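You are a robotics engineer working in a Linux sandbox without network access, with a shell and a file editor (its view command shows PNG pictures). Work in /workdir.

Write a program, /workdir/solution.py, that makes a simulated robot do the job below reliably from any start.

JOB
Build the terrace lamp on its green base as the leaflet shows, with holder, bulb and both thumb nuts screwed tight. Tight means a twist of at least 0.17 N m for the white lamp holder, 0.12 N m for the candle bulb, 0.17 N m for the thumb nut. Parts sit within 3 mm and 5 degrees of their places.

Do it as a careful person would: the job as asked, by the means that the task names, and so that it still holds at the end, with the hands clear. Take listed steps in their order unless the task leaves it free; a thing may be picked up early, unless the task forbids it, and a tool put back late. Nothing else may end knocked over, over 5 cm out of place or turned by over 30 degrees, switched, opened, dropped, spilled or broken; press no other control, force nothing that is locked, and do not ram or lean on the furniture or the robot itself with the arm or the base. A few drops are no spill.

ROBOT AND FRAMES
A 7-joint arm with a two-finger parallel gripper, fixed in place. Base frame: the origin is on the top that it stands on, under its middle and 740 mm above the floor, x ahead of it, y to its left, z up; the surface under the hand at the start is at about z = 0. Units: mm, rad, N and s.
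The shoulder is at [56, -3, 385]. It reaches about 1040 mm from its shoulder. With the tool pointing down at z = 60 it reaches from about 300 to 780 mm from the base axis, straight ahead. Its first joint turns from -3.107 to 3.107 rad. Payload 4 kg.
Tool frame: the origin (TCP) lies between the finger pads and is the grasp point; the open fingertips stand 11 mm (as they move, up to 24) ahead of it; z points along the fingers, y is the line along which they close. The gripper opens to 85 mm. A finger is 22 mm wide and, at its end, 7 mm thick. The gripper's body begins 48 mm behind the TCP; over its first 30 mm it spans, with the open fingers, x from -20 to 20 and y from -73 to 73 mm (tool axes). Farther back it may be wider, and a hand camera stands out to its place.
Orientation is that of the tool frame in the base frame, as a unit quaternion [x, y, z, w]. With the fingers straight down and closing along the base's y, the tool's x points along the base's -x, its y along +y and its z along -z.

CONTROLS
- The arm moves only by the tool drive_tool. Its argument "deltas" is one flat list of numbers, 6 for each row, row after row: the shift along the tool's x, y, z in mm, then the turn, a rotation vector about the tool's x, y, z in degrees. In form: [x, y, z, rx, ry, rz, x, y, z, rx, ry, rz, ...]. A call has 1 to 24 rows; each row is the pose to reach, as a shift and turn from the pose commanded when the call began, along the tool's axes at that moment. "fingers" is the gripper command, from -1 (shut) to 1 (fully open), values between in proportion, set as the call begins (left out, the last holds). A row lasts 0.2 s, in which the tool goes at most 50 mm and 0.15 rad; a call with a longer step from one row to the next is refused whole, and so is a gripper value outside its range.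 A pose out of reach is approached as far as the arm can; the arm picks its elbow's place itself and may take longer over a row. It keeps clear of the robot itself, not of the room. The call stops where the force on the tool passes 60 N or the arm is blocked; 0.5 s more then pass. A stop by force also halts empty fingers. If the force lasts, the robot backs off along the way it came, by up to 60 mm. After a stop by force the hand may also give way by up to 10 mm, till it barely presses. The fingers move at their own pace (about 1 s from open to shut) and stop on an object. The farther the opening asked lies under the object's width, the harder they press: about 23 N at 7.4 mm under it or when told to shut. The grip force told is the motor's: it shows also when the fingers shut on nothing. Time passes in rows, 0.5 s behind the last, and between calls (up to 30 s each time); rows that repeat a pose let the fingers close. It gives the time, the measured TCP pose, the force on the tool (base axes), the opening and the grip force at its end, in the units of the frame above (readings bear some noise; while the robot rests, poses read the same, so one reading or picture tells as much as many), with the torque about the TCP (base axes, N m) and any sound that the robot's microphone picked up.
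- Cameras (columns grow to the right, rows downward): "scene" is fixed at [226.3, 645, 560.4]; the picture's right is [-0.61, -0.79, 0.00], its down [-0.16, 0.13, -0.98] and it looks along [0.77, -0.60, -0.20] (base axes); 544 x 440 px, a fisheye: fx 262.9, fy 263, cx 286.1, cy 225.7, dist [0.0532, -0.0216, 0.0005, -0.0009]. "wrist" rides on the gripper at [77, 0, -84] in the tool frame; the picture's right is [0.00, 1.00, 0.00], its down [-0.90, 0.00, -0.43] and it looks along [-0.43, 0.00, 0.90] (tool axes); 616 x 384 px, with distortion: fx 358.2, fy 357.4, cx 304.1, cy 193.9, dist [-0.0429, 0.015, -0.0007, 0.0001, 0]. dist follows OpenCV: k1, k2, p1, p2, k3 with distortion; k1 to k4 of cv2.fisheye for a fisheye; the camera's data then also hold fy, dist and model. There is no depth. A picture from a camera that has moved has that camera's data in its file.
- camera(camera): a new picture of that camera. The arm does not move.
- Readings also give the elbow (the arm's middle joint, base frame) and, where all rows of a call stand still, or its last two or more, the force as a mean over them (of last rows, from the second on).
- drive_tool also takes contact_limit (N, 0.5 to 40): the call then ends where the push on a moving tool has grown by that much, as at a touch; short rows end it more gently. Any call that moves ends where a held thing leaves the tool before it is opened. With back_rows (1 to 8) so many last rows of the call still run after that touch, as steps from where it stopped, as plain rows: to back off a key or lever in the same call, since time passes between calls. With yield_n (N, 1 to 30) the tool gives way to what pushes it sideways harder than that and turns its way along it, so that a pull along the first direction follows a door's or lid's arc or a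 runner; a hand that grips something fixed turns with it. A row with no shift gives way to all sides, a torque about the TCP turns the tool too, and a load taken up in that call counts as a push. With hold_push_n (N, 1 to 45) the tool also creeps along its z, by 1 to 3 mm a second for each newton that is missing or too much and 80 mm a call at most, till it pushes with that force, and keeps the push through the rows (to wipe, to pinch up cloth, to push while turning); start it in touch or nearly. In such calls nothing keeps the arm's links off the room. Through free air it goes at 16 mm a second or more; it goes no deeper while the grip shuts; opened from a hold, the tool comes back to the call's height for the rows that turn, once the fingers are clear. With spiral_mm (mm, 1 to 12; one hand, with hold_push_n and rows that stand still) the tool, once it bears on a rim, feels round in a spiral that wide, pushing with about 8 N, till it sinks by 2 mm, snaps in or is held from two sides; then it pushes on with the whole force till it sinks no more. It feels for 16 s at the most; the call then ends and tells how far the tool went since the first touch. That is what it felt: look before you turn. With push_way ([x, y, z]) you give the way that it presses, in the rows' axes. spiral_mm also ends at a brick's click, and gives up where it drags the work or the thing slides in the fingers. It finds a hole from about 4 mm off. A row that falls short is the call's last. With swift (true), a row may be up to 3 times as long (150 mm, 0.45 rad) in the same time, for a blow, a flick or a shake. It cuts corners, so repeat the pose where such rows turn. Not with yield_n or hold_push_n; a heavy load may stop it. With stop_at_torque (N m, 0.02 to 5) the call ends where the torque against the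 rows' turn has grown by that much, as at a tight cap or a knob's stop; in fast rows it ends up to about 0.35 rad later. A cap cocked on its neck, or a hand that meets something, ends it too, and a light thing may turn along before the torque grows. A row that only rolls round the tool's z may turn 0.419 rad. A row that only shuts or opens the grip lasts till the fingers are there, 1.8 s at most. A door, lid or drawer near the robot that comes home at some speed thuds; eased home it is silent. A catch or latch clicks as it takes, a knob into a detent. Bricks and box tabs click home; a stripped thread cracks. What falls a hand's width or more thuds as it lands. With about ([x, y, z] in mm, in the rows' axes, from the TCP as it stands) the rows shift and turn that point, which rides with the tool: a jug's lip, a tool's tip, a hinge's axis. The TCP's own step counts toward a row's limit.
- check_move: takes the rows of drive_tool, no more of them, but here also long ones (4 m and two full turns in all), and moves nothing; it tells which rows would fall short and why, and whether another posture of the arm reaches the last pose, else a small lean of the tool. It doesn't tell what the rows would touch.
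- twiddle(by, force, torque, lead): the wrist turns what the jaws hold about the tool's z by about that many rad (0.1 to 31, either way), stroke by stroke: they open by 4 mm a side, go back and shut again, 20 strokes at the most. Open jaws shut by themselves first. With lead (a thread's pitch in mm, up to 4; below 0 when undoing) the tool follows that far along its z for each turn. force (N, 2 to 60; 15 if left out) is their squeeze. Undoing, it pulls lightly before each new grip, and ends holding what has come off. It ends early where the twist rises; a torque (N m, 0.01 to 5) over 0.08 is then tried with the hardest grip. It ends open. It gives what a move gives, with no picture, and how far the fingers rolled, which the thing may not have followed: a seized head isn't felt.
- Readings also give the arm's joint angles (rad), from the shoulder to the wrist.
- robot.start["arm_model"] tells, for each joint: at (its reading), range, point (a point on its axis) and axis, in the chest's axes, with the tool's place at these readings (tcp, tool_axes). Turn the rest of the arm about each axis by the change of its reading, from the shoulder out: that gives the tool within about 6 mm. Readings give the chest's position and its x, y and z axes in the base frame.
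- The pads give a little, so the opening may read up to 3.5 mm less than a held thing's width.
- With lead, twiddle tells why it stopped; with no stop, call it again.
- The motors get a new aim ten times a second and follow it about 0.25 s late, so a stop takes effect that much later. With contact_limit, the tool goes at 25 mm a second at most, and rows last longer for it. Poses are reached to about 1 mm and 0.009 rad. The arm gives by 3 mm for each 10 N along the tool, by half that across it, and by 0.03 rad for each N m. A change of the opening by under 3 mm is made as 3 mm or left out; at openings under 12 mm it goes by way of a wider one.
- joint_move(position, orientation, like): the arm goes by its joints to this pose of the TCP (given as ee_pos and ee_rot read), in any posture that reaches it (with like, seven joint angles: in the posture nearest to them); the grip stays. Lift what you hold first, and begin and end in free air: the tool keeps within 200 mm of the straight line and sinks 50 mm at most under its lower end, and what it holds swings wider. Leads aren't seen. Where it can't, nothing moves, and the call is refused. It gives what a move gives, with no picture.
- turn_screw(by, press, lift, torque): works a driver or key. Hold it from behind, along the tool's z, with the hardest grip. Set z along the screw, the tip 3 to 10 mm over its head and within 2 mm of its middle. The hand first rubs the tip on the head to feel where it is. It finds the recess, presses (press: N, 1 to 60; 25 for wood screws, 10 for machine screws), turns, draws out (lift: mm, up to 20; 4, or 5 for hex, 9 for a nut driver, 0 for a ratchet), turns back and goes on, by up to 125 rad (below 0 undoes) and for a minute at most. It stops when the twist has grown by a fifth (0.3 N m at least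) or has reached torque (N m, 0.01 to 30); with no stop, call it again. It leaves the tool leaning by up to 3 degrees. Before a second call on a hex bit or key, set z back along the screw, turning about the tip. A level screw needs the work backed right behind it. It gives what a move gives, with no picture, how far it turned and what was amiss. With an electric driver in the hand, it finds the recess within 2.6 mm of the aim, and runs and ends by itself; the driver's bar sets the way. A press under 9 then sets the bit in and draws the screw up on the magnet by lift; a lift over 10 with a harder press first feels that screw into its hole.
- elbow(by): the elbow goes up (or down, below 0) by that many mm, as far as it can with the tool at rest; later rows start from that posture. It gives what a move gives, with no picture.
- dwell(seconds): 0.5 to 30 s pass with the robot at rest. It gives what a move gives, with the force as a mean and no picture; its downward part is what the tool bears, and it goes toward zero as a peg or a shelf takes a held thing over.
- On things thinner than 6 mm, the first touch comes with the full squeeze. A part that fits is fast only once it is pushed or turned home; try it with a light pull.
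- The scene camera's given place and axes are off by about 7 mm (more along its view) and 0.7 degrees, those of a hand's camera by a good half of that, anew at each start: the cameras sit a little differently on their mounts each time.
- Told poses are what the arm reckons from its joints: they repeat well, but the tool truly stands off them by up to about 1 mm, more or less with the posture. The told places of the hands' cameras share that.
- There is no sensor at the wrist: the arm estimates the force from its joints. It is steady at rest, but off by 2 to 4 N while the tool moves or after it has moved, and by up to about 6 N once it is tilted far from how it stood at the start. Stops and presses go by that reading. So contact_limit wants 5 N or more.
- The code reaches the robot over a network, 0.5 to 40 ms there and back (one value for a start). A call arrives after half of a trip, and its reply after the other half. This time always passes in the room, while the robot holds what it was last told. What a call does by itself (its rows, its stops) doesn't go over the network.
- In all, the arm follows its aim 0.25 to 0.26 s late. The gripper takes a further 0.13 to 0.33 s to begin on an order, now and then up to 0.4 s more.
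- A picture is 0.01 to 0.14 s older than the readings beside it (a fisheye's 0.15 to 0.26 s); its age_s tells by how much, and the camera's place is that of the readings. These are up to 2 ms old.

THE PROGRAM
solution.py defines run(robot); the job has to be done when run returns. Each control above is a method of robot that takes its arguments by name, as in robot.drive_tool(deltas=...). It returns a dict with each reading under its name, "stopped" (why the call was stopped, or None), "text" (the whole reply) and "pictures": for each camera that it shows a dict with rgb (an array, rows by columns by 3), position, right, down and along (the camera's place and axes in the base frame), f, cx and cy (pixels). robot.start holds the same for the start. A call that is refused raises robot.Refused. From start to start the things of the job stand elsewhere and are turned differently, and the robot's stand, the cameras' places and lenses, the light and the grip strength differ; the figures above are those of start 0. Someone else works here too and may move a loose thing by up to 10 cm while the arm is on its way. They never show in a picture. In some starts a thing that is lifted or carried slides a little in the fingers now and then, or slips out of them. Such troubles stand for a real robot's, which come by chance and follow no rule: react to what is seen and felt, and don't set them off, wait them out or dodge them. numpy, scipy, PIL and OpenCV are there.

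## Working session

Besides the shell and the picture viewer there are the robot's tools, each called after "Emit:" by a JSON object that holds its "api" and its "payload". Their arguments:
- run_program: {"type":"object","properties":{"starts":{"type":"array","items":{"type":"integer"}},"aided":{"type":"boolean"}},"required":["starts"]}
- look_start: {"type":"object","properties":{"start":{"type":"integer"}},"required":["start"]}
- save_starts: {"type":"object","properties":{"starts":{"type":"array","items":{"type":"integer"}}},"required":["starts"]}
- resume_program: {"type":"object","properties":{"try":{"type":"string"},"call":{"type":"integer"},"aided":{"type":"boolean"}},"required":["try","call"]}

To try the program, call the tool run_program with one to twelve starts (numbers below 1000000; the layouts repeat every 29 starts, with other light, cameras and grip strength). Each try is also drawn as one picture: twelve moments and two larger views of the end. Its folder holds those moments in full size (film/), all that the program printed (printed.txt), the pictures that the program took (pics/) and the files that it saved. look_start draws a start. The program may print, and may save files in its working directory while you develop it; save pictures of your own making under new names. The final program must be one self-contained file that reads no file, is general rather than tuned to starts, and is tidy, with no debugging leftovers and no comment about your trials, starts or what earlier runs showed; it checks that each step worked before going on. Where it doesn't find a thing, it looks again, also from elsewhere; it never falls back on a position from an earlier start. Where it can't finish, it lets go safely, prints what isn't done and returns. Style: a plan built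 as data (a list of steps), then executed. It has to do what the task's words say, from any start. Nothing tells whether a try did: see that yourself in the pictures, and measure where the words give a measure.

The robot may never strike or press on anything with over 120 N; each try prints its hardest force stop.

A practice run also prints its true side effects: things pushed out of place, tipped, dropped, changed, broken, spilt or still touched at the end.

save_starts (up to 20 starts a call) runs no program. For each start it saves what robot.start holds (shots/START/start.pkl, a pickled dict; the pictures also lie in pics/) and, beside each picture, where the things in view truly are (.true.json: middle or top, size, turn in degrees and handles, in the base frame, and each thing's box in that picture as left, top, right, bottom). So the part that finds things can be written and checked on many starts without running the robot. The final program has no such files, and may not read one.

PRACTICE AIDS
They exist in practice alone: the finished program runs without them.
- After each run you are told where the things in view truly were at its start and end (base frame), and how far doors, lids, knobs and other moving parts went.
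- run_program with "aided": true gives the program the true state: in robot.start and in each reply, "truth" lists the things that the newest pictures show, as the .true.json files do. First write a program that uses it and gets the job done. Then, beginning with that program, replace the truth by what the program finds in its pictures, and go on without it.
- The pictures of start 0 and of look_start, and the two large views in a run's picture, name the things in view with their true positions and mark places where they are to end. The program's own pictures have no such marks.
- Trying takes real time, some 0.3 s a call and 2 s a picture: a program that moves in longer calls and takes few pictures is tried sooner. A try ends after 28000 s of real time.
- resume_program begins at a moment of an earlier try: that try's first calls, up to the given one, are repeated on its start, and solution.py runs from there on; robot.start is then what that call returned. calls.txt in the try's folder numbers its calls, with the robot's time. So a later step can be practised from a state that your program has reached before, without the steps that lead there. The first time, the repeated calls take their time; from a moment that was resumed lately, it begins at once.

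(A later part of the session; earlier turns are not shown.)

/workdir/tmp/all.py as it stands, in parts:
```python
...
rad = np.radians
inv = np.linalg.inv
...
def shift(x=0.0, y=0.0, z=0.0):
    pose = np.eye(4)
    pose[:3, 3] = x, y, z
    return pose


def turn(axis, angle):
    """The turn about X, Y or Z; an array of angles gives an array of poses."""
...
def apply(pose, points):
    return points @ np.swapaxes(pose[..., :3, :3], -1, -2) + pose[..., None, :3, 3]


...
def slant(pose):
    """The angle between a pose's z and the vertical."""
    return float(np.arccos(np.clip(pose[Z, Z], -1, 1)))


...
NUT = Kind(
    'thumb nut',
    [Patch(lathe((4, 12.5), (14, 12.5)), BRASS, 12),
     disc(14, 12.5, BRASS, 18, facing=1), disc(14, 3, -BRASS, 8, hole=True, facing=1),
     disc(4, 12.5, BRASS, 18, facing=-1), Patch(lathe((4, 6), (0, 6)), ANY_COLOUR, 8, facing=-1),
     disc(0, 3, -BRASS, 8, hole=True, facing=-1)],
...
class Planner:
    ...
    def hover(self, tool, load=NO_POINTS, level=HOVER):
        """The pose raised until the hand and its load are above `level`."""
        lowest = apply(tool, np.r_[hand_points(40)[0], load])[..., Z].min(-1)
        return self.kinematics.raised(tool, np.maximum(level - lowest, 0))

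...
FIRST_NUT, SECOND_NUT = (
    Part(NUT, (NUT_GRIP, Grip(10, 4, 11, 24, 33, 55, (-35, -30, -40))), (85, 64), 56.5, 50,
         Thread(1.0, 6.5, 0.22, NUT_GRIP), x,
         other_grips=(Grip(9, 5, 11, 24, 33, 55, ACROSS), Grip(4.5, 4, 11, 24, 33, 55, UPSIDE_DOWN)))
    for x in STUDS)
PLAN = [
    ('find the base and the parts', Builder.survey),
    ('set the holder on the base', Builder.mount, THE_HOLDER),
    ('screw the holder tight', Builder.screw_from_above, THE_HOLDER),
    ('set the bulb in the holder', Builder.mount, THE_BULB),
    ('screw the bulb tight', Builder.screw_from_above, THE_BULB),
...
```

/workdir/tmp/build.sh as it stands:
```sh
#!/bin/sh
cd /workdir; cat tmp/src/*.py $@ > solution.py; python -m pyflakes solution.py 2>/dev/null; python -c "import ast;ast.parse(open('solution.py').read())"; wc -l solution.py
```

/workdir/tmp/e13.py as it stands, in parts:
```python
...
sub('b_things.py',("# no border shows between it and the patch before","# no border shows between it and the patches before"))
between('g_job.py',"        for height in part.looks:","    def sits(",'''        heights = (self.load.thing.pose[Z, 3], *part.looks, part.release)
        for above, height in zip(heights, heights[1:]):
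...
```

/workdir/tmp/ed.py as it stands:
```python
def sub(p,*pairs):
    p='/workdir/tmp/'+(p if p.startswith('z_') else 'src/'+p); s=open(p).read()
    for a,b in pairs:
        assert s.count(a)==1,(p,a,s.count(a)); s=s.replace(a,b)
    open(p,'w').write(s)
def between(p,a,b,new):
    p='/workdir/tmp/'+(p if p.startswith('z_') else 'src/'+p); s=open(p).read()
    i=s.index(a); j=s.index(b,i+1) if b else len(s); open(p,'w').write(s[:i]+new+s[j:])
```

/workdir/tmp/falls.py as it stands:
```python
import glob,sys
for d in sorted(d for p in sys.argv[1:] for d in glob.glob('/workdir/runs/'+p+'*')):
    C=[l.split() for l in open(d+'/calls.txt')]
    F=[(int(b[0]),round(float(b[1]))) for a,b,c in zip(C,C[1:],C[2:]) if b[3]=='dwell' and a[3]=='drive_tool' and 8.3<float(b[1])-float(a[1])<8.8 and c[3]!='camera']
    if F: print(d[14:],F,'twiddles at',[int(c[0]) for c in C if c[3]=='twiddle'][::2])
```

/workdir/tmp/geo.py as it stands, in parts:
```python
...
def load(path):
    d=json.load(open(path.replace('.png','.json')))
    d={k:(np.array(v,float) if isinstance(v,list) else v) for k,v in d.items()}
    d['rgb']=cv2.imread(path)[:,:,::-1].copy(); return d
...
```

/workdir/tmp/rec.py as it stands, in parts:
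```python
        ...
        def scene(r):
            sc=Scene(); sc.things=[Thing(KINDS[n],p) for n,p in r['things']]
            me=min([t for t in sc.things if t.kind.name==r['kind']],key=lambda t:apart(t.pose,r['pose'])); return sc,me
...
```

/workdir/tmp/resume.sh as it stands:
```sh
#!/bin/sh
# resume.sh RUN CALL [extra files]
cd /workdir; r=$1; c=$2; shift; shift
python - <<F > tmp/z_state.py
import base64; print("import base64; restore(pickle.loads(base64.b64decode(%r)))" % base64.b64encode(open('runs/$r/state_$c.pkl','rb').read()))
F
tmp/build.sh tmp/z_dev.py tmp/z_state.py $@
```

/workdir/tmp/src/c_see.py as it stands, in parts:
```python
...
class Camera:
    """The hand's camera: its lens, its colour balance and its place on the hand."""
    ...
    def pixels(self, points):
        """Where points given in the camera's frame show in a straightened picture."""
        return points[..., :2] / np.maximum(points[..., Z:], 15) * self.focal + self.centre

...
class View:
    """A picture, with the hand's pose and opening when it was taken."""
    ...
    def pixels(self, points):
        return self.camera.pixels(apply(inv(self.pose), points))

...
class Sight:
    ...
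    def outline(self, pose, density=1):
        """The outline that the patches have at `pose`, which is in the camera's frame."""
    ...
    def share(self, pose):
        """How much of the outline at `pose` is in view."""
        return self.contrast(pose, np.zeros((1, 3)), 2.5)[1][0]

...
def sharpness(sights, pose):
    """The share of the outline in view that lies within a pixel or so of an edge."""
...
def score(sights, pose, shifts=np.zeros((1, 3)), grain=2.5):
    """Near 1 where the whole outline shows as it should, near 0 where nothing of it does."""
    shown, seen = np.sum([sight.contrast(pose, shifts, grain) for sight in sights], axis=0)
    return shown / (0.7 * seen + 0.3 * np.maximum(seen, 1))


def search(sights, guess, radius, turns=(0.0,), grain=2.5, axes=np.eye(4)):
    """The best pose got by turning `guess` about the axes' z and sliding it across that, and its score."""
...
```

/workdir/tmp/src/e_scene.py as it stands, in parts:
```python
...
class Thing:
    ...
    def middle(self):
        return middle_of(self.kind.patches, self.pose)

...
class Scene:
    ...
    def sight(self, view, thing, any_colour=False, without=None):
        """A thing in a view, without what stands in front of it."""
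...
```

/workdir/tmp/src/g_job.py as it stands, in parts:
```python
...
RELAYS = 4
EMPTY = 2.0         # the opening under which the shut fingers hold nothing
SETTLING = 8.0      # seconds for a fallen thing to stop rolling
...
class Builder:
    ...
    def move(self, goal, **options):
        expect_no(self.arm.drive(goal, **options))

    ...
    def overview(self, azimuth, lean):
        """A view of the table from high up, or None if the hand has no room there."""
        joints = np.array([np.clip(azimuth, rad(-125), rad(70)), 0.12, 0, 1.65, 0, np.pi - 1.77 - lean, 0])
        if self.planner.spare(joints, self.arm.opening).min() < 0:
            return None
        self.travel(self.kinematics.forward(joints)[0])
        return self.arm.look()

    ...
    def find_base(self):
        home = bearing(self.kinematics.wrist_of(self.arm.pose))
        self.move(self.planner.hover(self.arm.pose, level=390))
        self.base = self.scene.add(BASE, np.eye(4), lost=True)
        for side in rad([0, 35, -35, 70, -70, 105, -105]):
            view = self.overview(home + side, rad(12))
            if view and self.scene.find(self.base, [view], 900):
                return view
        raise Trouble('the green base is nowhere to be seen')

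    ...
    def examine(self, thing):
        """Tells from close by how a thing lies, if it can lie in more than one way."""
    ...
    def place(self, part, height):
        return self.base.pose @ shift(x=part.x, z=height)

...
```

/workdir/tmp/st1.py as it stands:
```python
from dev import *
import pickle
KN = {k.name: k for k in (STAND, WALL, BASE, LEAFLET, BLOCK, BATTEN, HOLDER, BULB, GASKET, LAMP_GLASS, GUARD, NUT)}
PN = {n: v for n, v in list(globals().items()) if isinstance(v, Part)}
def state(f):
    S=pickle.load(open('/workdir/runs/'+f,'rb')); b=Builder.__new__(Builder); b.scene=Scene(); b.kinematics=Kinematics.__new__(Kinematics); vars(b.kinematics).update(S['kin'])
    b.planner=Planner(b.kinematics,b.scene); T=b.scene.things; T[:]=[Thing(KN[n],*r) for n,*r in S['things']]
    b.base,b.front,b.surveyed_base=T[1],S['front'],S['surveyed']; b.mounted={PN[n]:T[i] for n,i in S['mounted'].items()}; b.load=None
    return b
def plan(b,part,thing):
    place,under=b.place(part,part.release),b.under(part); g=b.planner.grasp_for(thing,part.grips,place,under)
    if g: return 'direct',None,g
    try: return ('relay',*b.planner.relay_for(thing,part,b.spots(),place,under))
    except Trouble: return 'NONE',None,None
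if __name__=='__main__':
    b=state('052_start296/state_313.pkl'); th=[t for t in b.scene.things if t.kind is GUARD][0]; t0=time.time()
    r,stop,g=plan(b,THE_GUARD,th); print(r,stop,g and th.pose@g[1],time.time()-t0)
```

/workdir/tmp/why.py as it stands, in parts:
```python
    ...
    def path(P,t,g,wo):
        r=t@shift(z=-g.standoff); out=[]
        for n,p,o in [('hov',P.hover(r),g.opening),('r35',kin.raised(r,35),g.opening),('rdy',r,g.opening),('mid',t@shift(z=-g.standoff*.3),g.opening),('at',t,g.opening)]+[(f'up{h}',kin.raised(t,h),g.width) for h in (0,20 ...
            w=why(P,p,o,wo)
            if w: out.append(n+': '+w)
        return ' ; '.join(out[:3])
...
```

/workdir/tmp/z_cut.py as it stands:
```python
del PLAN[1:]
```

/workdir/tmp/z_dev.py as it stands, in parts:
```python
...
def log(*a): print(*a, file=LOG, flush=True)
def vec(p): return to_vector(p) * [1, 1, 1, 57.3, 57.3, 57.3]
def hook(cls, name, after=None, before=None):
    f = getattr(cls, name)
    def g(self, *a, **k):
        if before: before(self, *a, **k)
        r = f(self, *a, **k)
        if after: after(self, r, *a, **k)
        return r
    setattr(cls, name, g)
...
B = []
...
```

Emit:
{"api": "run_program", "payload": {"starts": [412,413,414,415,416,417,418,419,420]}}

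```text
start 412: the program ran to its end; ended at 1344 s after 811 calls; force stops 0; side effects: none; picture: runs/066_start412/film.png
truly, at the start (base frame, mm): red gasket middle [375.0, 134.0, 15.0], turned -45.0 degrees; lamp glass middle [698.0, 206.0, 56.0], turned -113.0 degrees; brass guard middle [747.0, 435.0, 64.0], turned -49.0 degrees; white lamp holder middle [347.0, 201.0, 16.0], turned 29.0 degrees; candle bulb middle [641.0, 42.0, 18.0], turned -70.0 degrees; thumb nut middle [446.0, 55.0, 7.0], turned -22.0 degrees; thumb nut middle [554.0, 369.0, 7.0], turned 138.0 degrees; leaflet middle [349.0, 452.0, 133.0], turned 47.0 degrees
truly, at the end (base frame, mm): red gasket middle [544.0, 219.0, 39.0], turned 126.0 degrees; lamp glass middle [545.0, 219.0, 97.0], turned -118.0 degrees; brass guard middle [544.0, 220.0, 110.0], turned -135.0 degrees; white lamp holder middle [544.0, 219.0, 52.0], turned 5.0 degrees; candle bulb middle [544.0, 219.0, 92.0], turned -58.0 degrees; thumb nut middle [498.0, 173.0, 57.0], turned -158.0 degrees; thumb nut middle [591.0, 266.0, 57.0], turned -142.0 degrees
The lamp is built.

start 413: the program ran to its end; ended at 1614 s after 821 calls; force stops 0; side effects: none; picture: runs/066_start413/film.png
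truly, at the start (base frame, mm): red gasket middle [640.0, -230.0, 15.0], turned 90.0 degrees; lamp glass middle [313.0, -8.0, 56.0], turned 57.0 degrees; brass guard middle [163.0, -229.0, 64.0], turned 55.0 degrees; white lamp holder middle [620.0, -92.0, 16.0], turned -176.0 degrees; candle bulb middle [780.0, -150.0, 18.0], turned 79.0 degrees; thumb nut middle [479.0, 88.0, 7.0], turned -162.0 degrees; thumb nut middle [317.0, -140.0, 7.0], turned 26.0 degrees
truly, at the end (base frame, mm): red gasket middle [460.0, -170.0, 39.0], turned 39.0 degrees; lamp glass middle [460.0, -169.0, 97.0], turned 26.0 degrees; brass guard middle [459.0, -170.0, 110.0], turned -180.0 degrees; white lamp holder middle [460.0, -170.0, 52.0], turned -170.0 degrees; candle bulb middle [460.0, -170.0, 92.0], turned -5.0 degrees; thumb nut middle [526.0, -170.0, 57.0], turned 71.0 degrees; leaflet middle [552.0, -378.0, 133.0], turned 178.0 degrees
Could not set the second thumb nut on its stud: the fingers missed the thumb nut.
Not done: set the second thumb nut on its stud; screw the second thumb nut tight; take the hand away

start 414: the program ran to its end; ended at 1587 s after 942 calls; force stops 0; side effects: none; picture: runs/066_start414/film.png
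truly, at the start (base frame, mm): red gasket middle [488.0, -21.0, 15.0], turned -137.0 degrees; lamp glass middle [697.0, -259.0, 56.0], turned -120.0 degrees; brass guard middle [619.0, -397.0, 64.0], turned -140.0 degrees; white lamp holder middle [619.0, -47.0, 16.0], turned -33.0 degrees; candle bulb middle [385.0, -142.0, 18.0], turned 145.0 degrees; thumb nut middle [475.0, -301.0, 7.0], turned 25.0 degrees; thumb nut middle [758.0, -317.0, 7.0], turned 10.0 degrees
truly, at the end (base frame, mm): red gasket middle [573.0, -192.0, 39.0], turned -85.0 degrees; lamp glass middle [572.0, -191.0, 97.0], turned -120.0 degrees; brass guard middle [572.0, -191.0, 110.0], turned -45.0 degrees; white lamp holder middle [573.0, -191.0, 52.0], turned -50.0 degrees; candle bulb middle [573.0, -191.0, 92.0], turned -107.0 degrees; thumb nut middle [619.0, -238.0, 57.0], turned -12.0 degrees; thumb nut middle [526.0, -144.0, 57.0], turned -18.0 degrees
The lamp is built.

start 415: the program ran to its end; ended at 20 s after 24 calls; force stops 0; side effects: none; picture: runs/066_start415/film.png
truly, at the start (base frame, mm): red gasket middle [170.0, 260.0, 15.0], turned 0.0 degrees; lamp glass middle [146.0, 588.0, 56.0], turned -174.0 degrees; brass guard middle [304.0, 722.0, 64.0], turned 1.0 degrees; white lamp holder middle [254.0, 248.0, 16.0], turned 13.0 degrees; candle bulb middle [317.0, 102.0, 18.0], turned -131.0 degrees; thumb nut middle [416.0, 408.0, 7.0], turned 25.0 degrees; thumb nut middle [240.0, 612.0, 7.0], turned -18.0 degrees; leaflet middle [-23.0, 523.0, 133.0], turned 95.0 degrees
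truly, at the end (base frame, mm): red gasket middle [170.0, 260.0, 15.0], turned 0.0 degrees; lamp glass middle [146.0, 588.0, 56.0], turned -174.0 degrees; brass guard middle [304.0, 722.0, 64.0], turned 1.0 degrees; white lamp holder middle [254.0, 248.0, 16.0], turned 13.0 degrees; candle bulb middle [317.0, 102.0, 18.0], turned -131.0 degrees; thumb nut middle [416.0, 408.0, 7.0], turned 25.0 degrees; thumb nut middle [240.0, 612.0, 7.0], turned -18.0 degrees; leaflet middle [-23.0, 523.0, 133.0], turned 95.0 degrees
Could not find the base and the parts: stopped in row 1: the arm was blocked (arm near the robot's body); the commanded pose is now the measured one.
Not done: find the base and the parts; set the holder on the base; screw the holder tight; set the bulb in the holder; screw the bulb tight; lay the gasket round the collar; stand the glass on the gasket; put the guard over the glass and the studs; set the first thumb nut on its stud; screw the first thumb nut tight; set the second thumb nut on its stud; screw the second thumb nut tight; take the hand away

start 416: the program ran to its end; ended at 1251 s after 761 calls; force stops 0; side effects: none; picture: runs/066_start416/film.png
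truly, at the start (base frame, mm): red gasket middle [312.0, 280.0, 15.0], turned -85.0 degrees; lamp glass middle [648.0, 298.0, 56.0], turned -25.0 degrees; brass guard middle [818.0, 193.0, 64.0], turned -78.0 degrees; white lamp holder middle [538.0, 345.0, 16.0], turned -107.0 degrees; candle bulb middle [252.0, 229.0, 18.0], turned 4.0 degrees; thumb nut middle [520.0, 109.0, 7.0], turned -157.0 degrees; thumb nut middle [393.0, 96.0, 7.0], turned 31.0 degrees; leaflet middle [436.0, 509.0, 133.0], turned 2.0 degrees
truly, at the end (base frame, mm): lamp glass middle [490.0, 220.0, 97.0], turned -25.0 degrees; brass guard middle [490.0, 220.0, 110.0], turned -1.0 degrees; white lamp holder middle [490.0, 220.0, 52.0], turned -100.0 degrees; candle bulb middle [490.0, 220.0, 92.0], turned 85.0 degrees; thumb nut middle [556.0, 220.0, 57.0], turned -171.0 degrees; thumb nut middle [424.0, 220.0, 57.0], turned 129.0 degrees
The lamp is built.

start 417: the program ran to its end; ended at 1219 s after 780 calls; force stops 0; side effects: none; picture: runs/066_start417/film.png
truly, at the start (base frame, mm): red gasket middle [254.0, -722.0, 15.0], turned 39.0 degrees; lamp glass middle [0.0, -525.0, 56.0], turned 139.0 degrees; brass guard middle [24.0, -321.0, 64.0], turned 40.0 degrees; white lamp holder middle [373.0, -459.0, 16.0], turned 105.0 degrees; candle bulb middle [221.0, -429.0, 18.0], turned 163.0 degrees; thumb nut middle [54.0, -482.0, 7.0], turned -34.0 degrees; thumb nut middle [135.0, -349.0, 7.0], turned 152.0 degrees
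truly, at the end (base frame, mm): red gasket middle [169.0, -552.0, 39.0], turned 1.0 degrees; lamp glass middle [170.0, -551.0, 97.0], turned 154.0 degrees; brass guard middle [169.0, -551.0, 110.0], turned 135.0 degrees; white lamp holder middle [170.0, -552.0, 52.0], turned 96.0 degrees; candle bulb middle [170.0, -552.0, 92.0], turned 13.0 degrees; thumb nut middle [216.0, -598.0, 57.0], turned 138.0 degrees; thumb nut middle [123.0, -505.0, 57.0], turned -3.0 degrees
The lamp is built.

start 418: the program ran to its end; ended at 1364 s after 813 calls; force stops 0; side effects: none; picture: runs/066_start418/film.png
truly, at the start (base frame, mm): red gasket middle [254.0, -651.0, 15.0], turned 45.0 degrees; lamp glass middle [-10.0, -441.0, 56.0], turned 73.0 degrees; brass guard middle [54.0, -294.0, 64.0], turned 31.0 degrees; white lamp holder middle [337.0, -786.0, 16.0], turned 105.0 degrees; candle bulb middle [287.0, -722.0, 18.0], turned 153.0 degrees; thumb nut middle [333.0, -495.0, 7.0], turned 19.0 degrees; thumb nut middle [205.0, -359.0, 7.0], turned 12.0 degrees; leaflet middle [35.0, -743.0, 133.0], turned 136.0 degrees
truly, at the end (base frame, mm): red gasket middle [170.0, -481.0, 39.0], turned -5.0 degrees; lamp glass middle [170.0, -480.0, 97.0], turned 103.0 degrees; brass guard middle [170.0, -480.0, 110.0], turned -45.0 degrees; candle bulb middle [170.0, -481.0, 92.0], turned 16.0 degrees; thumb nut middle [216.0, -528.0, 57.0], turned -1.0 degrees; thumb nut middle [123.0, -434.0, 57.0], turned 176.0 degrees
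The lamp is built.

start 419: the program ran to its end; ended at 1225 s after 778 calls; force stops 0; side effects: none; picture: runs/066_start419/film.png
truly, at the start (base frame, mm): red gasket middle [640.0, -230.0, 15.0], turned 90.0 degrees; lamp glass middle [479.0, 19.0, 56.0], turned -83.0 degrees; brass guard middle [149.0, -305.0, 64.0], turned 106.0 degrees; white lamp holder middle [361.0, -31.0, 16.0], turned -79.0 degrees; candle bulb middle [747.0, -251.0, 18.0], turned -6.0 degrees; thumb nut middle [505.0, -268.0, 7.0], turned -108.0 degrees; thumb nut middle [335.0, -285.0, 7.0], turned -5.0 degrees; leaflet middle [449.0, -438.0, 133.0], turned -175.0 degrees
truly, at the end (base frame, mm): red gasket middle [461.0, -170.0, 39.0], turned 62.0 degrees; lamp glass middle [459.0, -170.0, 97.0], turned -113.0 degrees; brass guard middle [460.0, -170.0, 110.0], turned -180.0 degrees; white lamp holder middle [460.0, -170.0, 52.0], turned -99.0 degrees; candle bulb middle [460.0, -170.0, 92.0], turned 10.0 degrees; thumb nut middle [526.0, -170.0, 57.0], turned -95.0 degrees; thumb nut middle [394.0, -170.0, 57.0], turned -143.0 degrees; leaflet middle [449.0, -438.0, 133.0], turned -175.0 degrees
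The lamp is built.

start 420: the program ran to its end; ended at 1233 s after 756 calls; force stops 0; side effects: none; picture: runs/066_start420/film.png
truly, at the start (base frame, mm): red gasket middle [360.0, 130.0, 15.0], turned -90.0 degrees; lamp glass middle [758.0, -4.0, 56.0], turned -156.0 degrees; brass guard middle [869.0, 48.0, 64.0], turned -97.0 degrees; white lamp holder middle [333.0, -29.0, 16.0], turned 7.0 degrees; candle bulb middle [432.0, 182.0, 18.0], turned -146.0 degrees; thumb nut middle [473.0, -116.0, 7.0], turned 107.0 degrees; thumb nut middle [525.0, -88.0, 7.0], turned -29.0 degrees; leaflet middle [457.0, 361.0, 133.0], turned -6.0 degrees
truly, at the end (base frame, mm): lamp glass middle [540.0, 70.0, 97.0], turned -141.0 degrees; brass guard middle [540.0, 69.0, 110.0], turned -180.0 degrees; white lamp holder middle [540.0, 70.0, 52.0], turned 30.0 degrees; candle bulb middle [540.0, 70.0, 92.0], turned -21.0 degrees; thumb nut middle [474.0, 70.0, 57.0], turned 110.0 degrees; thumb nut middle [606.0, 70.0, 57.0], turned -27.0 degrees
The lamp is built.
```

```bash
cd /workdir; python tmp/falls.py 066; head -8 runs/066_start415/calls.txt; ls runs/066_start413/pics | grep png | tail -48 | tr '\n' ' '; awk '$1>560' runs/066_start413/calls.txt | awk '{printf "%s:%s ", $1, substr($4,1,2)}' | cut -c1-1200
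```

```text
066_start412 [(496, 928), (534, 1013)] twiddles at [78, 140]
066_start414 [(110, 257), (382, 808)] twiddles at [167, 234]
1 0.8 s drive_tool
2 1.8 s dwell
3 2.5 s drive_tool
4 3.2 s drive_tool
5 4.2 s dwell
6 4.9 s drive_tool
7 5.7 s drive_tool
8 6.7 s dwell
646_wrist.png 652_wrist.png 655_wrist.png 658_wrist.png 665_wrist.png 668_wrist.png 678_wrist.png 684_wrist.png 687_wrist.png 690_wrist.png 693_wrist.png 699_wrist.png 706_wrist.png 709_wrist.png 712_wrist.png 719_wrist.png 722_wrist.png 731_wrist.png 737_wrist.png 741_wrist.png 744_wrist.png 747_wrist.png 753_wrist.png 759_wrist.png 762_wrist.png 766_wrist.png 773_wrist.png 776_wrist.png 785_wrist.png 789_wrist.png 792_wrist.png 795_wrist.png 798_wrist.png 805_wrist.png 811_wrist.png 814_wrist.png 817_wrist.png 821_wrist.png 826_wrist.png 829_wrist.png 832_wrist.png 835_wrist.png 841_wrist.png 847_wrist.png 850_wrist.png 853_wrist.png 861_wrist.png 864_wrist.png 561:jo 562:dw 563:ca 564:jo 565:jo 566:jo 567:jo 568:dr 569:dw 570:ca 571:dr 572:dw 573:ca 574:dr 575:dr 576:dr 577:dw 578:dr 579:dr 580:dr 581:dw 582:ca 583:dr 584:jo 585:jo 586:jo 587:dw 588:ca 589:jo 590:dw 591:ca 592:jo 593:dw 594:ca 595:jo 596:dw 597:ca 598:jo 599:jo 600:jo 601:jo 602:dw 603:ca 604:jo 605:jo 606:jo 607:jo 608:dw 609:ca 610:jo 611:dw 612:ca 613:jo 614:dw 615:ca 616:jo 617:jo 618:jo 619:jo 620:dr 621:dw 622:ca 623:dr 624:dw 625:ca 626:dr 627:dr 628:dr 629:dw 630:dr 631:dr 632:dr 633:dw 634:ca 635:dr 636:jo 637:jo 638:jo 639:dw 640:ca 641:jo 642:dw 643:ca 644:jo 645:dw 646:ca 647:jo 648:dw 649:ca 650:jo 651:jo 652:jo 653:jo 654:dw 655:ca 656:jo 657:jo 658:jo 659:jo 660:dw 661:ca 662:jo 663:dw 664:ca 665:jo 666:dw 667:ca 668:jo 669:jo 670:jo 671:jo 672:dr 673:dw 674:ca 675:dr 676:dw 677:ca 678:dr 679:dr 680:dr 681:dw 682:dr 683:dr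 684:dr 685:dw 686:ca 687:dr 688:jo 689:jo 690:jo 691:dw 692:ca 693:jo 694:dw 695:ca 696:jo 697:dw 698:ca 699:jo 700:dw 701:ca 702:jo 703:jo 704:jo 705:jo 706:dw 707:ca 708:jo 709:jo 710:jo 711:jo 712:dw 713:ca 714:jo 715:dw 716:ca 717:jo 718:dw 719:ca 720:jo 721:jo 722:jo 723:jo 724:dr 725:dw 726:ca 727:dr 728:dw 729:ca 730:dr 731:dr 732
```

Emit:
{"api": "save_starts", "payload": {"starts": [415,328]}}

```text
shots/415: start.pkl, pics/000_scene.true.json, pics/000_wrist.true.json
shots/328: start.pkl, pics/000_scene.true.json, pics/000_wrist.true.json
```

View /workdir/runs/066_start413/film.png

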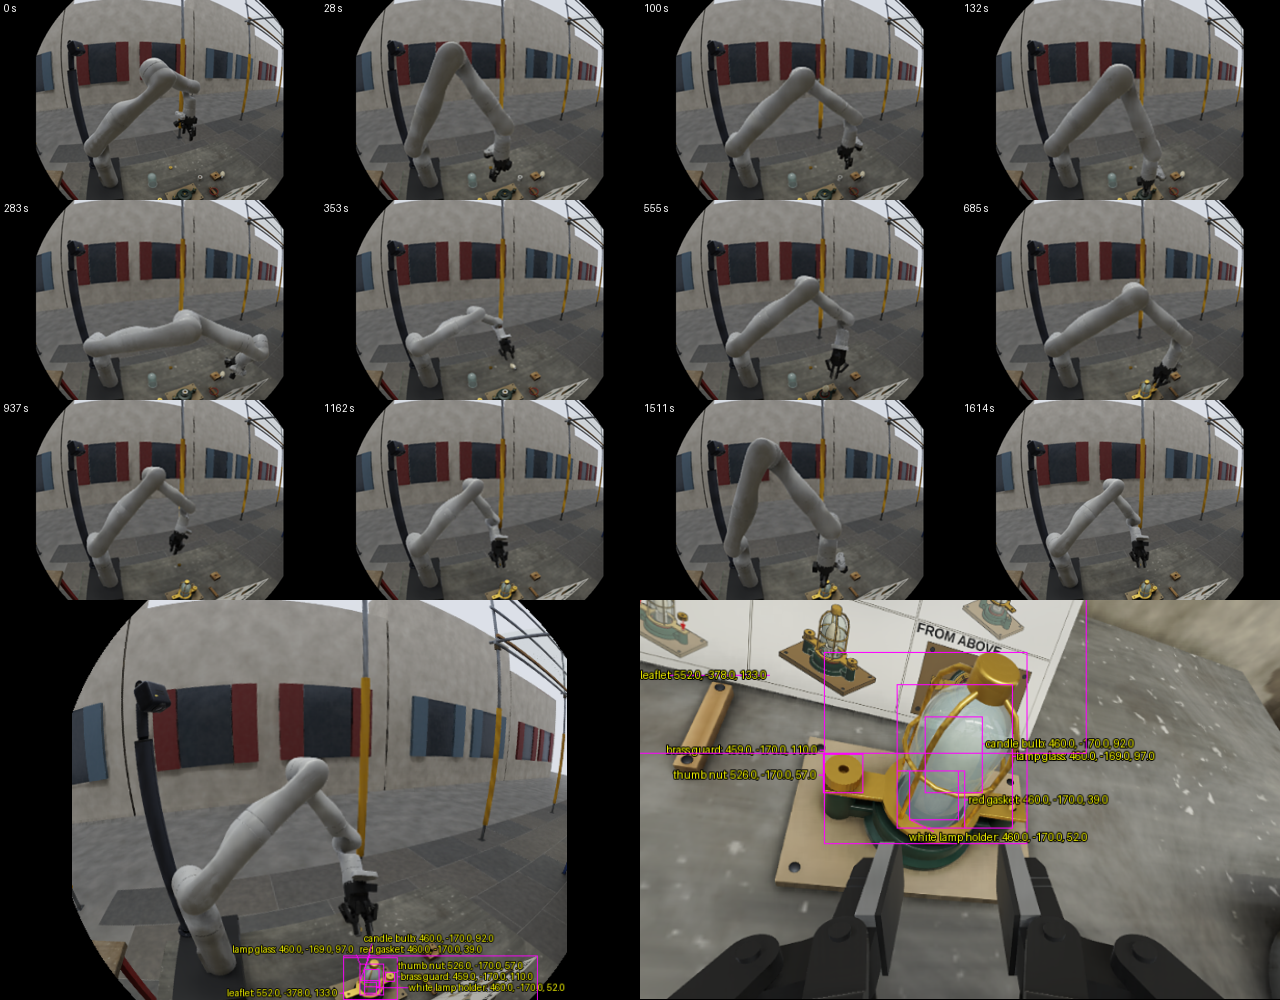

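```bash
cd /workdir; python - <<'E'
import glob
from PIL import Image,ImageDraw
fs=sorted(glob.glob('runs/066_start413/pics/*wrist.png'),key=lambda f:int(f.split('/')[-1].split('_')[0]))
n=[int(f.split('/')[-1].split('_')[0]) for f in fs]; print(n[55:95])
i=max(range(1,len(n)),key=lambda i:n[i]-n[i-1]); sel=fs[i:i+16]
S=Image.new('RGB',(308*4,192*4))
for k,f in enumerate(sel):
    c=Image.open(f).resize((308,192),Image.LANCZOS); ImageDraw.Draw(c).text((3,3),f.split('/')[-1][:3],fill='yellow'); S.paste(c,(308*(k%4),192*(k//4)))
S.save('tmp/s413.png')
import pickle,numpy as np
for s in (415,328):
    st=pickle.load(open(f'shots/{s}/start.pkl','rb')); print(s,st['ee_pos'],st['ee_rot'],st['joint angles'],st['elbow'],st['chest position'])
E
```

```text
[269, 274, 279, 283, 287, 291, 295, 300, 303, 309, 317, 321, 325, 329, 334, 338, 343, 346, 351, 358, 363, 367, 371, 375, 380, 383, 546, 551, 554, 565, 570, 576, 579, 582, 585, 592, 598, 601, 604, 611]
415 [46.6, 458.0, 370.5] [-0.002, 1.0, 0.001, 0.001] [1.539, 0.387, -0.087, 1.491, 0.037, 1.262, 1.513] [69.9, 158.0, 774.9] [0.1, -0.1, 384.8]
328 [76.7, 499.0, 285.0] [-0.002, 1.0, 0.001, 0.0] [1.428, 0.564, -0.173, 1.501, 0.105, 1.084, 1.522] [98.1, 221.0, 741.3] [0.3, -0.0, 384.8]
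```

View /workdir/tmp/s413.png

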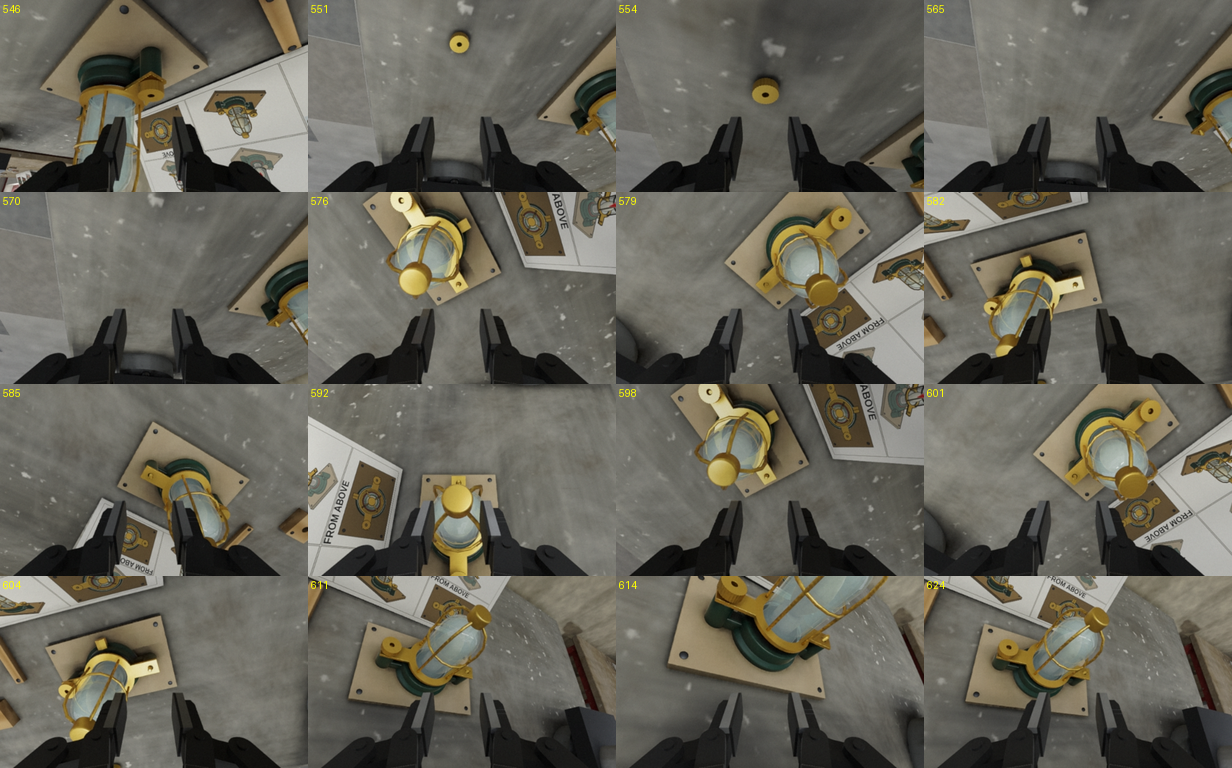

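Emit:
{"api": "save_starts", "payload": {"starts": [589,618,647,676,705,734,763,792,821,850,879,908,937,966,995,1024,1053,1082,1111,1140]}}

```text
shots/589: start.pkl, pics/000_scene.true.json, pics/000_wrist.true.json
shots/618: start.pkl, pics/000_scene.true.json, pics/000_wrist.true.json
shots/647: start.pkl, pics/000_scene.true.json, pics/000_wrist.true.json
shots/676: start.pkl, pics/000_scene.true.json, pics/000_wrist.true.json
shots/705: start.pkl, pics/000_scene.true.json, pics/000_wrist.true.json
shots/734: start.pkl, pics/000_scene.true.json, pics/000_wrist.true.json
shots/763: start.pkl, pics/000_scene.true.json, pics/000_wrist.true.json
shots/792: start.pkl, pics/000_scene.true.json, pics/000_wrist.true.json
shots/821: start.pkl, pics/000_scene.true.json, pics/000_wrist.true.json
shots/850: start.pkl, pics/000_scene.true.json, pics/000_wrist.true.json
shots/879: start.pkl, pics/000_scene.true.json, pics/000_wrist.true.json
shots/908: start.pkl, pics/000_scene.true.json, pics/000_wrist.true.json
shots/937: start.pkl, pics/000_scene.true.json, pics/000_wrist.true.json
shots/966: start.pkl, pics/000_scene.true.json, pics/000_wrist.true.json
shots/995: start.pkl, pics/000_scene.true.json, pics/000_wrist.true.json
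shots/1024: start.pkl, pics/000_scene.true.json, pics/000_wrist.true.json
shots/1053: start.pkl, pics/000_scene.true.json, pics/000_wrist.true.json
shots/1082: start.pkl, pics/000_scene.true.json, pics/000_wrist.true.json
shots/1111: start.pkl, pics/000_scene.true.json, pics/000_wrist.true.json
shots/1140: start.pkl, pics/000_scene.true.json, pics/000_wrist.true.json
```

```bash
cd /workdir; python - <<'E'
import pickle,glob,numpy as np
R=[]
for f in glob.glob('shots/*/start.pkl'):
    s=int(f.split('/')[1]); st=pickle.load(open(f,'rb')); R.append((round(st['joint angles'][0],2),s%29,s,st['ee_pos'],st['elbow']))
R.sort()
for r in R[:3]+R[-26:]: print(*r)
print('z range',min(r[3][2] for r in R),max(r[3][2] for r in R),len(R))
E
```

```text
-1.21 20 20 [190.5, -418.2, 341.6] [108.1, -143.1, 778.1]
-0.97 0 0 [331.1, -430.4, 290.2] [183.9, -190.1, 739.2]
-0.84 11 11 [383.0, -386.1, 308.7] [199.9, -163.9, 745.9]
0.45 9 676 [512.8, 294.4, 304.6] [288.0, 103.9, 722.8]
0.59 18 18 [455.0, 325.8, 260.4] [266.0, 131.1, 728.0]
0.61 3 3 [429.5, 333.0, 315.7] [235.9, 116.9, 747.9]
0.65 9 1140 [363.9, 298.7, 329.2] [181.1, 85.2, 779.1]
0.68 9 734 [383.2, 321.2, 292.7] [208.0, 114.1, 762.1]
0.68 9 1082 [357.3, 294.4, 369.0] [161.0, 73.9, 787.1]
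0.68 14 14 [406.5, 360.9, 302.4] [234.1, 133.0, 744.0]
0.71 22 22 [413.4, 362.1, 307.9] [231.0, 139.2, 743.0]
0.82 9 995 [298.3, 303.8, 349.8] [133.8, 70.8, 792.9]
0.86 28 28 [354.5, 399.1, 271.0] [211.9, 167.8, 739.0]
0.95 9 908 [317.5, 441.2, 269.2] [203.0, 191.9, 731.1]
0.97 9 9 [375.6, 392.1, 342.6] [180.8, 167.1, 752.1]
1.03 4 4 [355.4, 401.0, 353.1] [166.9, 167.0, 756.1]
1.11 9 821 [213.7, 373.6, 321.9] [123.0, 115.1, 785.2]
1.25 9 1024 [181.5, 467.4, 289.4] [130.9, 196.0, 750.0]
1.29 9 792 [148.1, 435.6, 324.9] [110.0, 155.1, 773.1]
1.29 9 879 [141.2, 396.0, 290.9] [105.1, 140.2, 778.9]
1.38 9 1111 [114.3, 445.2, 359.3] [94.9, 149.8, 776.1]
1.43 9 328 [76.7, 499.0, 285.0] [98.1, 221.0, 741.3]
1.53 9 705 [51.6, 456.7, 363.2] [72.0, 160.1, 774.0]
1.54 9 415 [46.6, 458.0, 370.5] [69.9, 158.0, 774.9]
1.56 9 763 [23.1, 459.6, 315.9] [67.2, 181.0, 765.0]
1.62 9 618 [-98.1, 407.5, 275.4] [57.1, 195.0, 758.0]
1.63 9 937 [-80.2, 417.2, 326.5] [56.0, 167.2, 771.1]
1.65 9 589 [-9.6, 459.1, 345.2] [52.0, 173.1, 768.1]
1.73 9 850 [-72.9, 490.8, 325.2] [30.8, 214.9, 745.0]
z range 260.4 370.5 51
```

```bash
cd /workdir/tmp; python - <<'E'
from ed import *
sub('g_job.py',
('''joints = np.array([np.clip(azimuth, rad(-125), rad(70)), 0.12,''','''joints = np.array([np.clip(azimuth, *CLEAR_OF_POST), 0.12,'''),
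('''        self.move(self.planner.hover(self.arm.pose, level=390))
''','''        shoulder = shift(*self.kinematics.shoulder)
        aside = shoulder @ turn(Z, np.clip(home, *CLEAR_OF_POST) - home) @ inv(shoulder)
        self.move(aside @ self.planner.hover(self.arm.pose, level=390))
'''),
('''EMPTY = 2.0 ''','''CLEAR_OF_POST = rad([-125, 70])     # the directions in which the raised elbow misses the stand's post
EMPTY = 2.0 '''))
E
cd ..; tmp/build.sh tmp/z_dev.py
```

```text
1742 solution.py
```

Emit:
{"api": "run_program", "payload": {"starts": [413,850], "aided": true}}

```text
start 413: the program ran to its end; ended at 1236 s after 778 calls; force stops 0; side effects: none; picture: runs/069_start413/film.png
truly, at the start (base frame, mm): red gasket middle [640.0, -230.0, 15.0], turned 90.0 degrees; lamp glass middle [313.0, -8.0, 56.0], turned 57.0 degrees; brass guard middle [163.0, -229.0, 64.0], turned 55.0 degrees; white lamp holder middle [620.0, -92.0, 16.0], turned -176.0 degrees; candle bulb middle [780.0, -150.0, 18.0], turned 79.0 degrees; thumb nut middle [479.0, 88.0, 7.0], turned -162.0 degrees; thumb nut middle [317.0, -140.0, 7.0], turned 26.0 degrees
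truly, at the end (base frame, mm): red gasket middle [461.0, -170.0, 39.0], turned 60.0 degrees; lamp glass middle [460.0, -170.0, 97.0], turned 42.0 degrees; brass guard middle [459.0, -169.0, 110.0], turned -180.0 degrees; white lamp holder middle [460.0, -170.0, 52.0], turned 175.0 degrees; candle bulb middle [460.0, -170.0, 92.0], turned -5.0 degrees; thumb nut middle [394.0, -170.0, 57.0], turned 2.0 degrees; thumb nut middle [526.0, -170.0, 57.0], turned 69.0 degrees; leaflet middle [552.0, -378.0, 133.0], turned 178.0 degrees
The lamp is built.

start 850: the program ran to its end; ended at 1313 s after 788 calls; force stops 0; side effects: none; picture: runs/069_start850/film.png
truly, at the start (base frame, mm): red gasket middle [170.0, 260.0, 15.0], turned 0.0 degrees; lamp glass middle [146.0, 588.0, 56.0], turned -174.0 degrees; brass guard middle [304.0, 722.0, 64.0], turned 1.0 degrees; white lamp holder middle [254.0, 248.0, 16.0], turned 13.0 degrees; candle bulb middle [317.0, 102.0, 18.0], turned -131.0 degrees; thumb nut middle [416.0, 408.0, 7.0], turned 25.0 degrees; thumb nut middle [240.0, 612.0, 7.0], turned -18.0 degrees; leaflet middle [-23.0, 523.0, 133.0], turned 95.0 degrees
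truly, at the end (base frame, mm): red gasket middle [231.0, 440.0, 39.0], turned -8.0 degrees; lamp glass middle [230.0, 440.0, 97.0], turned -174.0 degrees; brass guard middle [230.0, 440.0, 110.0], turned 90.0 degrees; candle bulb middle [230.0, 440.0, 92.0], turned -72.0 degrees; thumb nut middle [230.0, 374.0, 57.0], turned 84.0 degrees; thumb nut middle [230.0, 506.0, 57.0], turned -91.0 degrees; leaflet middle [-23.0, 523.0, 133.0], turned 95.0 degrees
The lamp is built.
```

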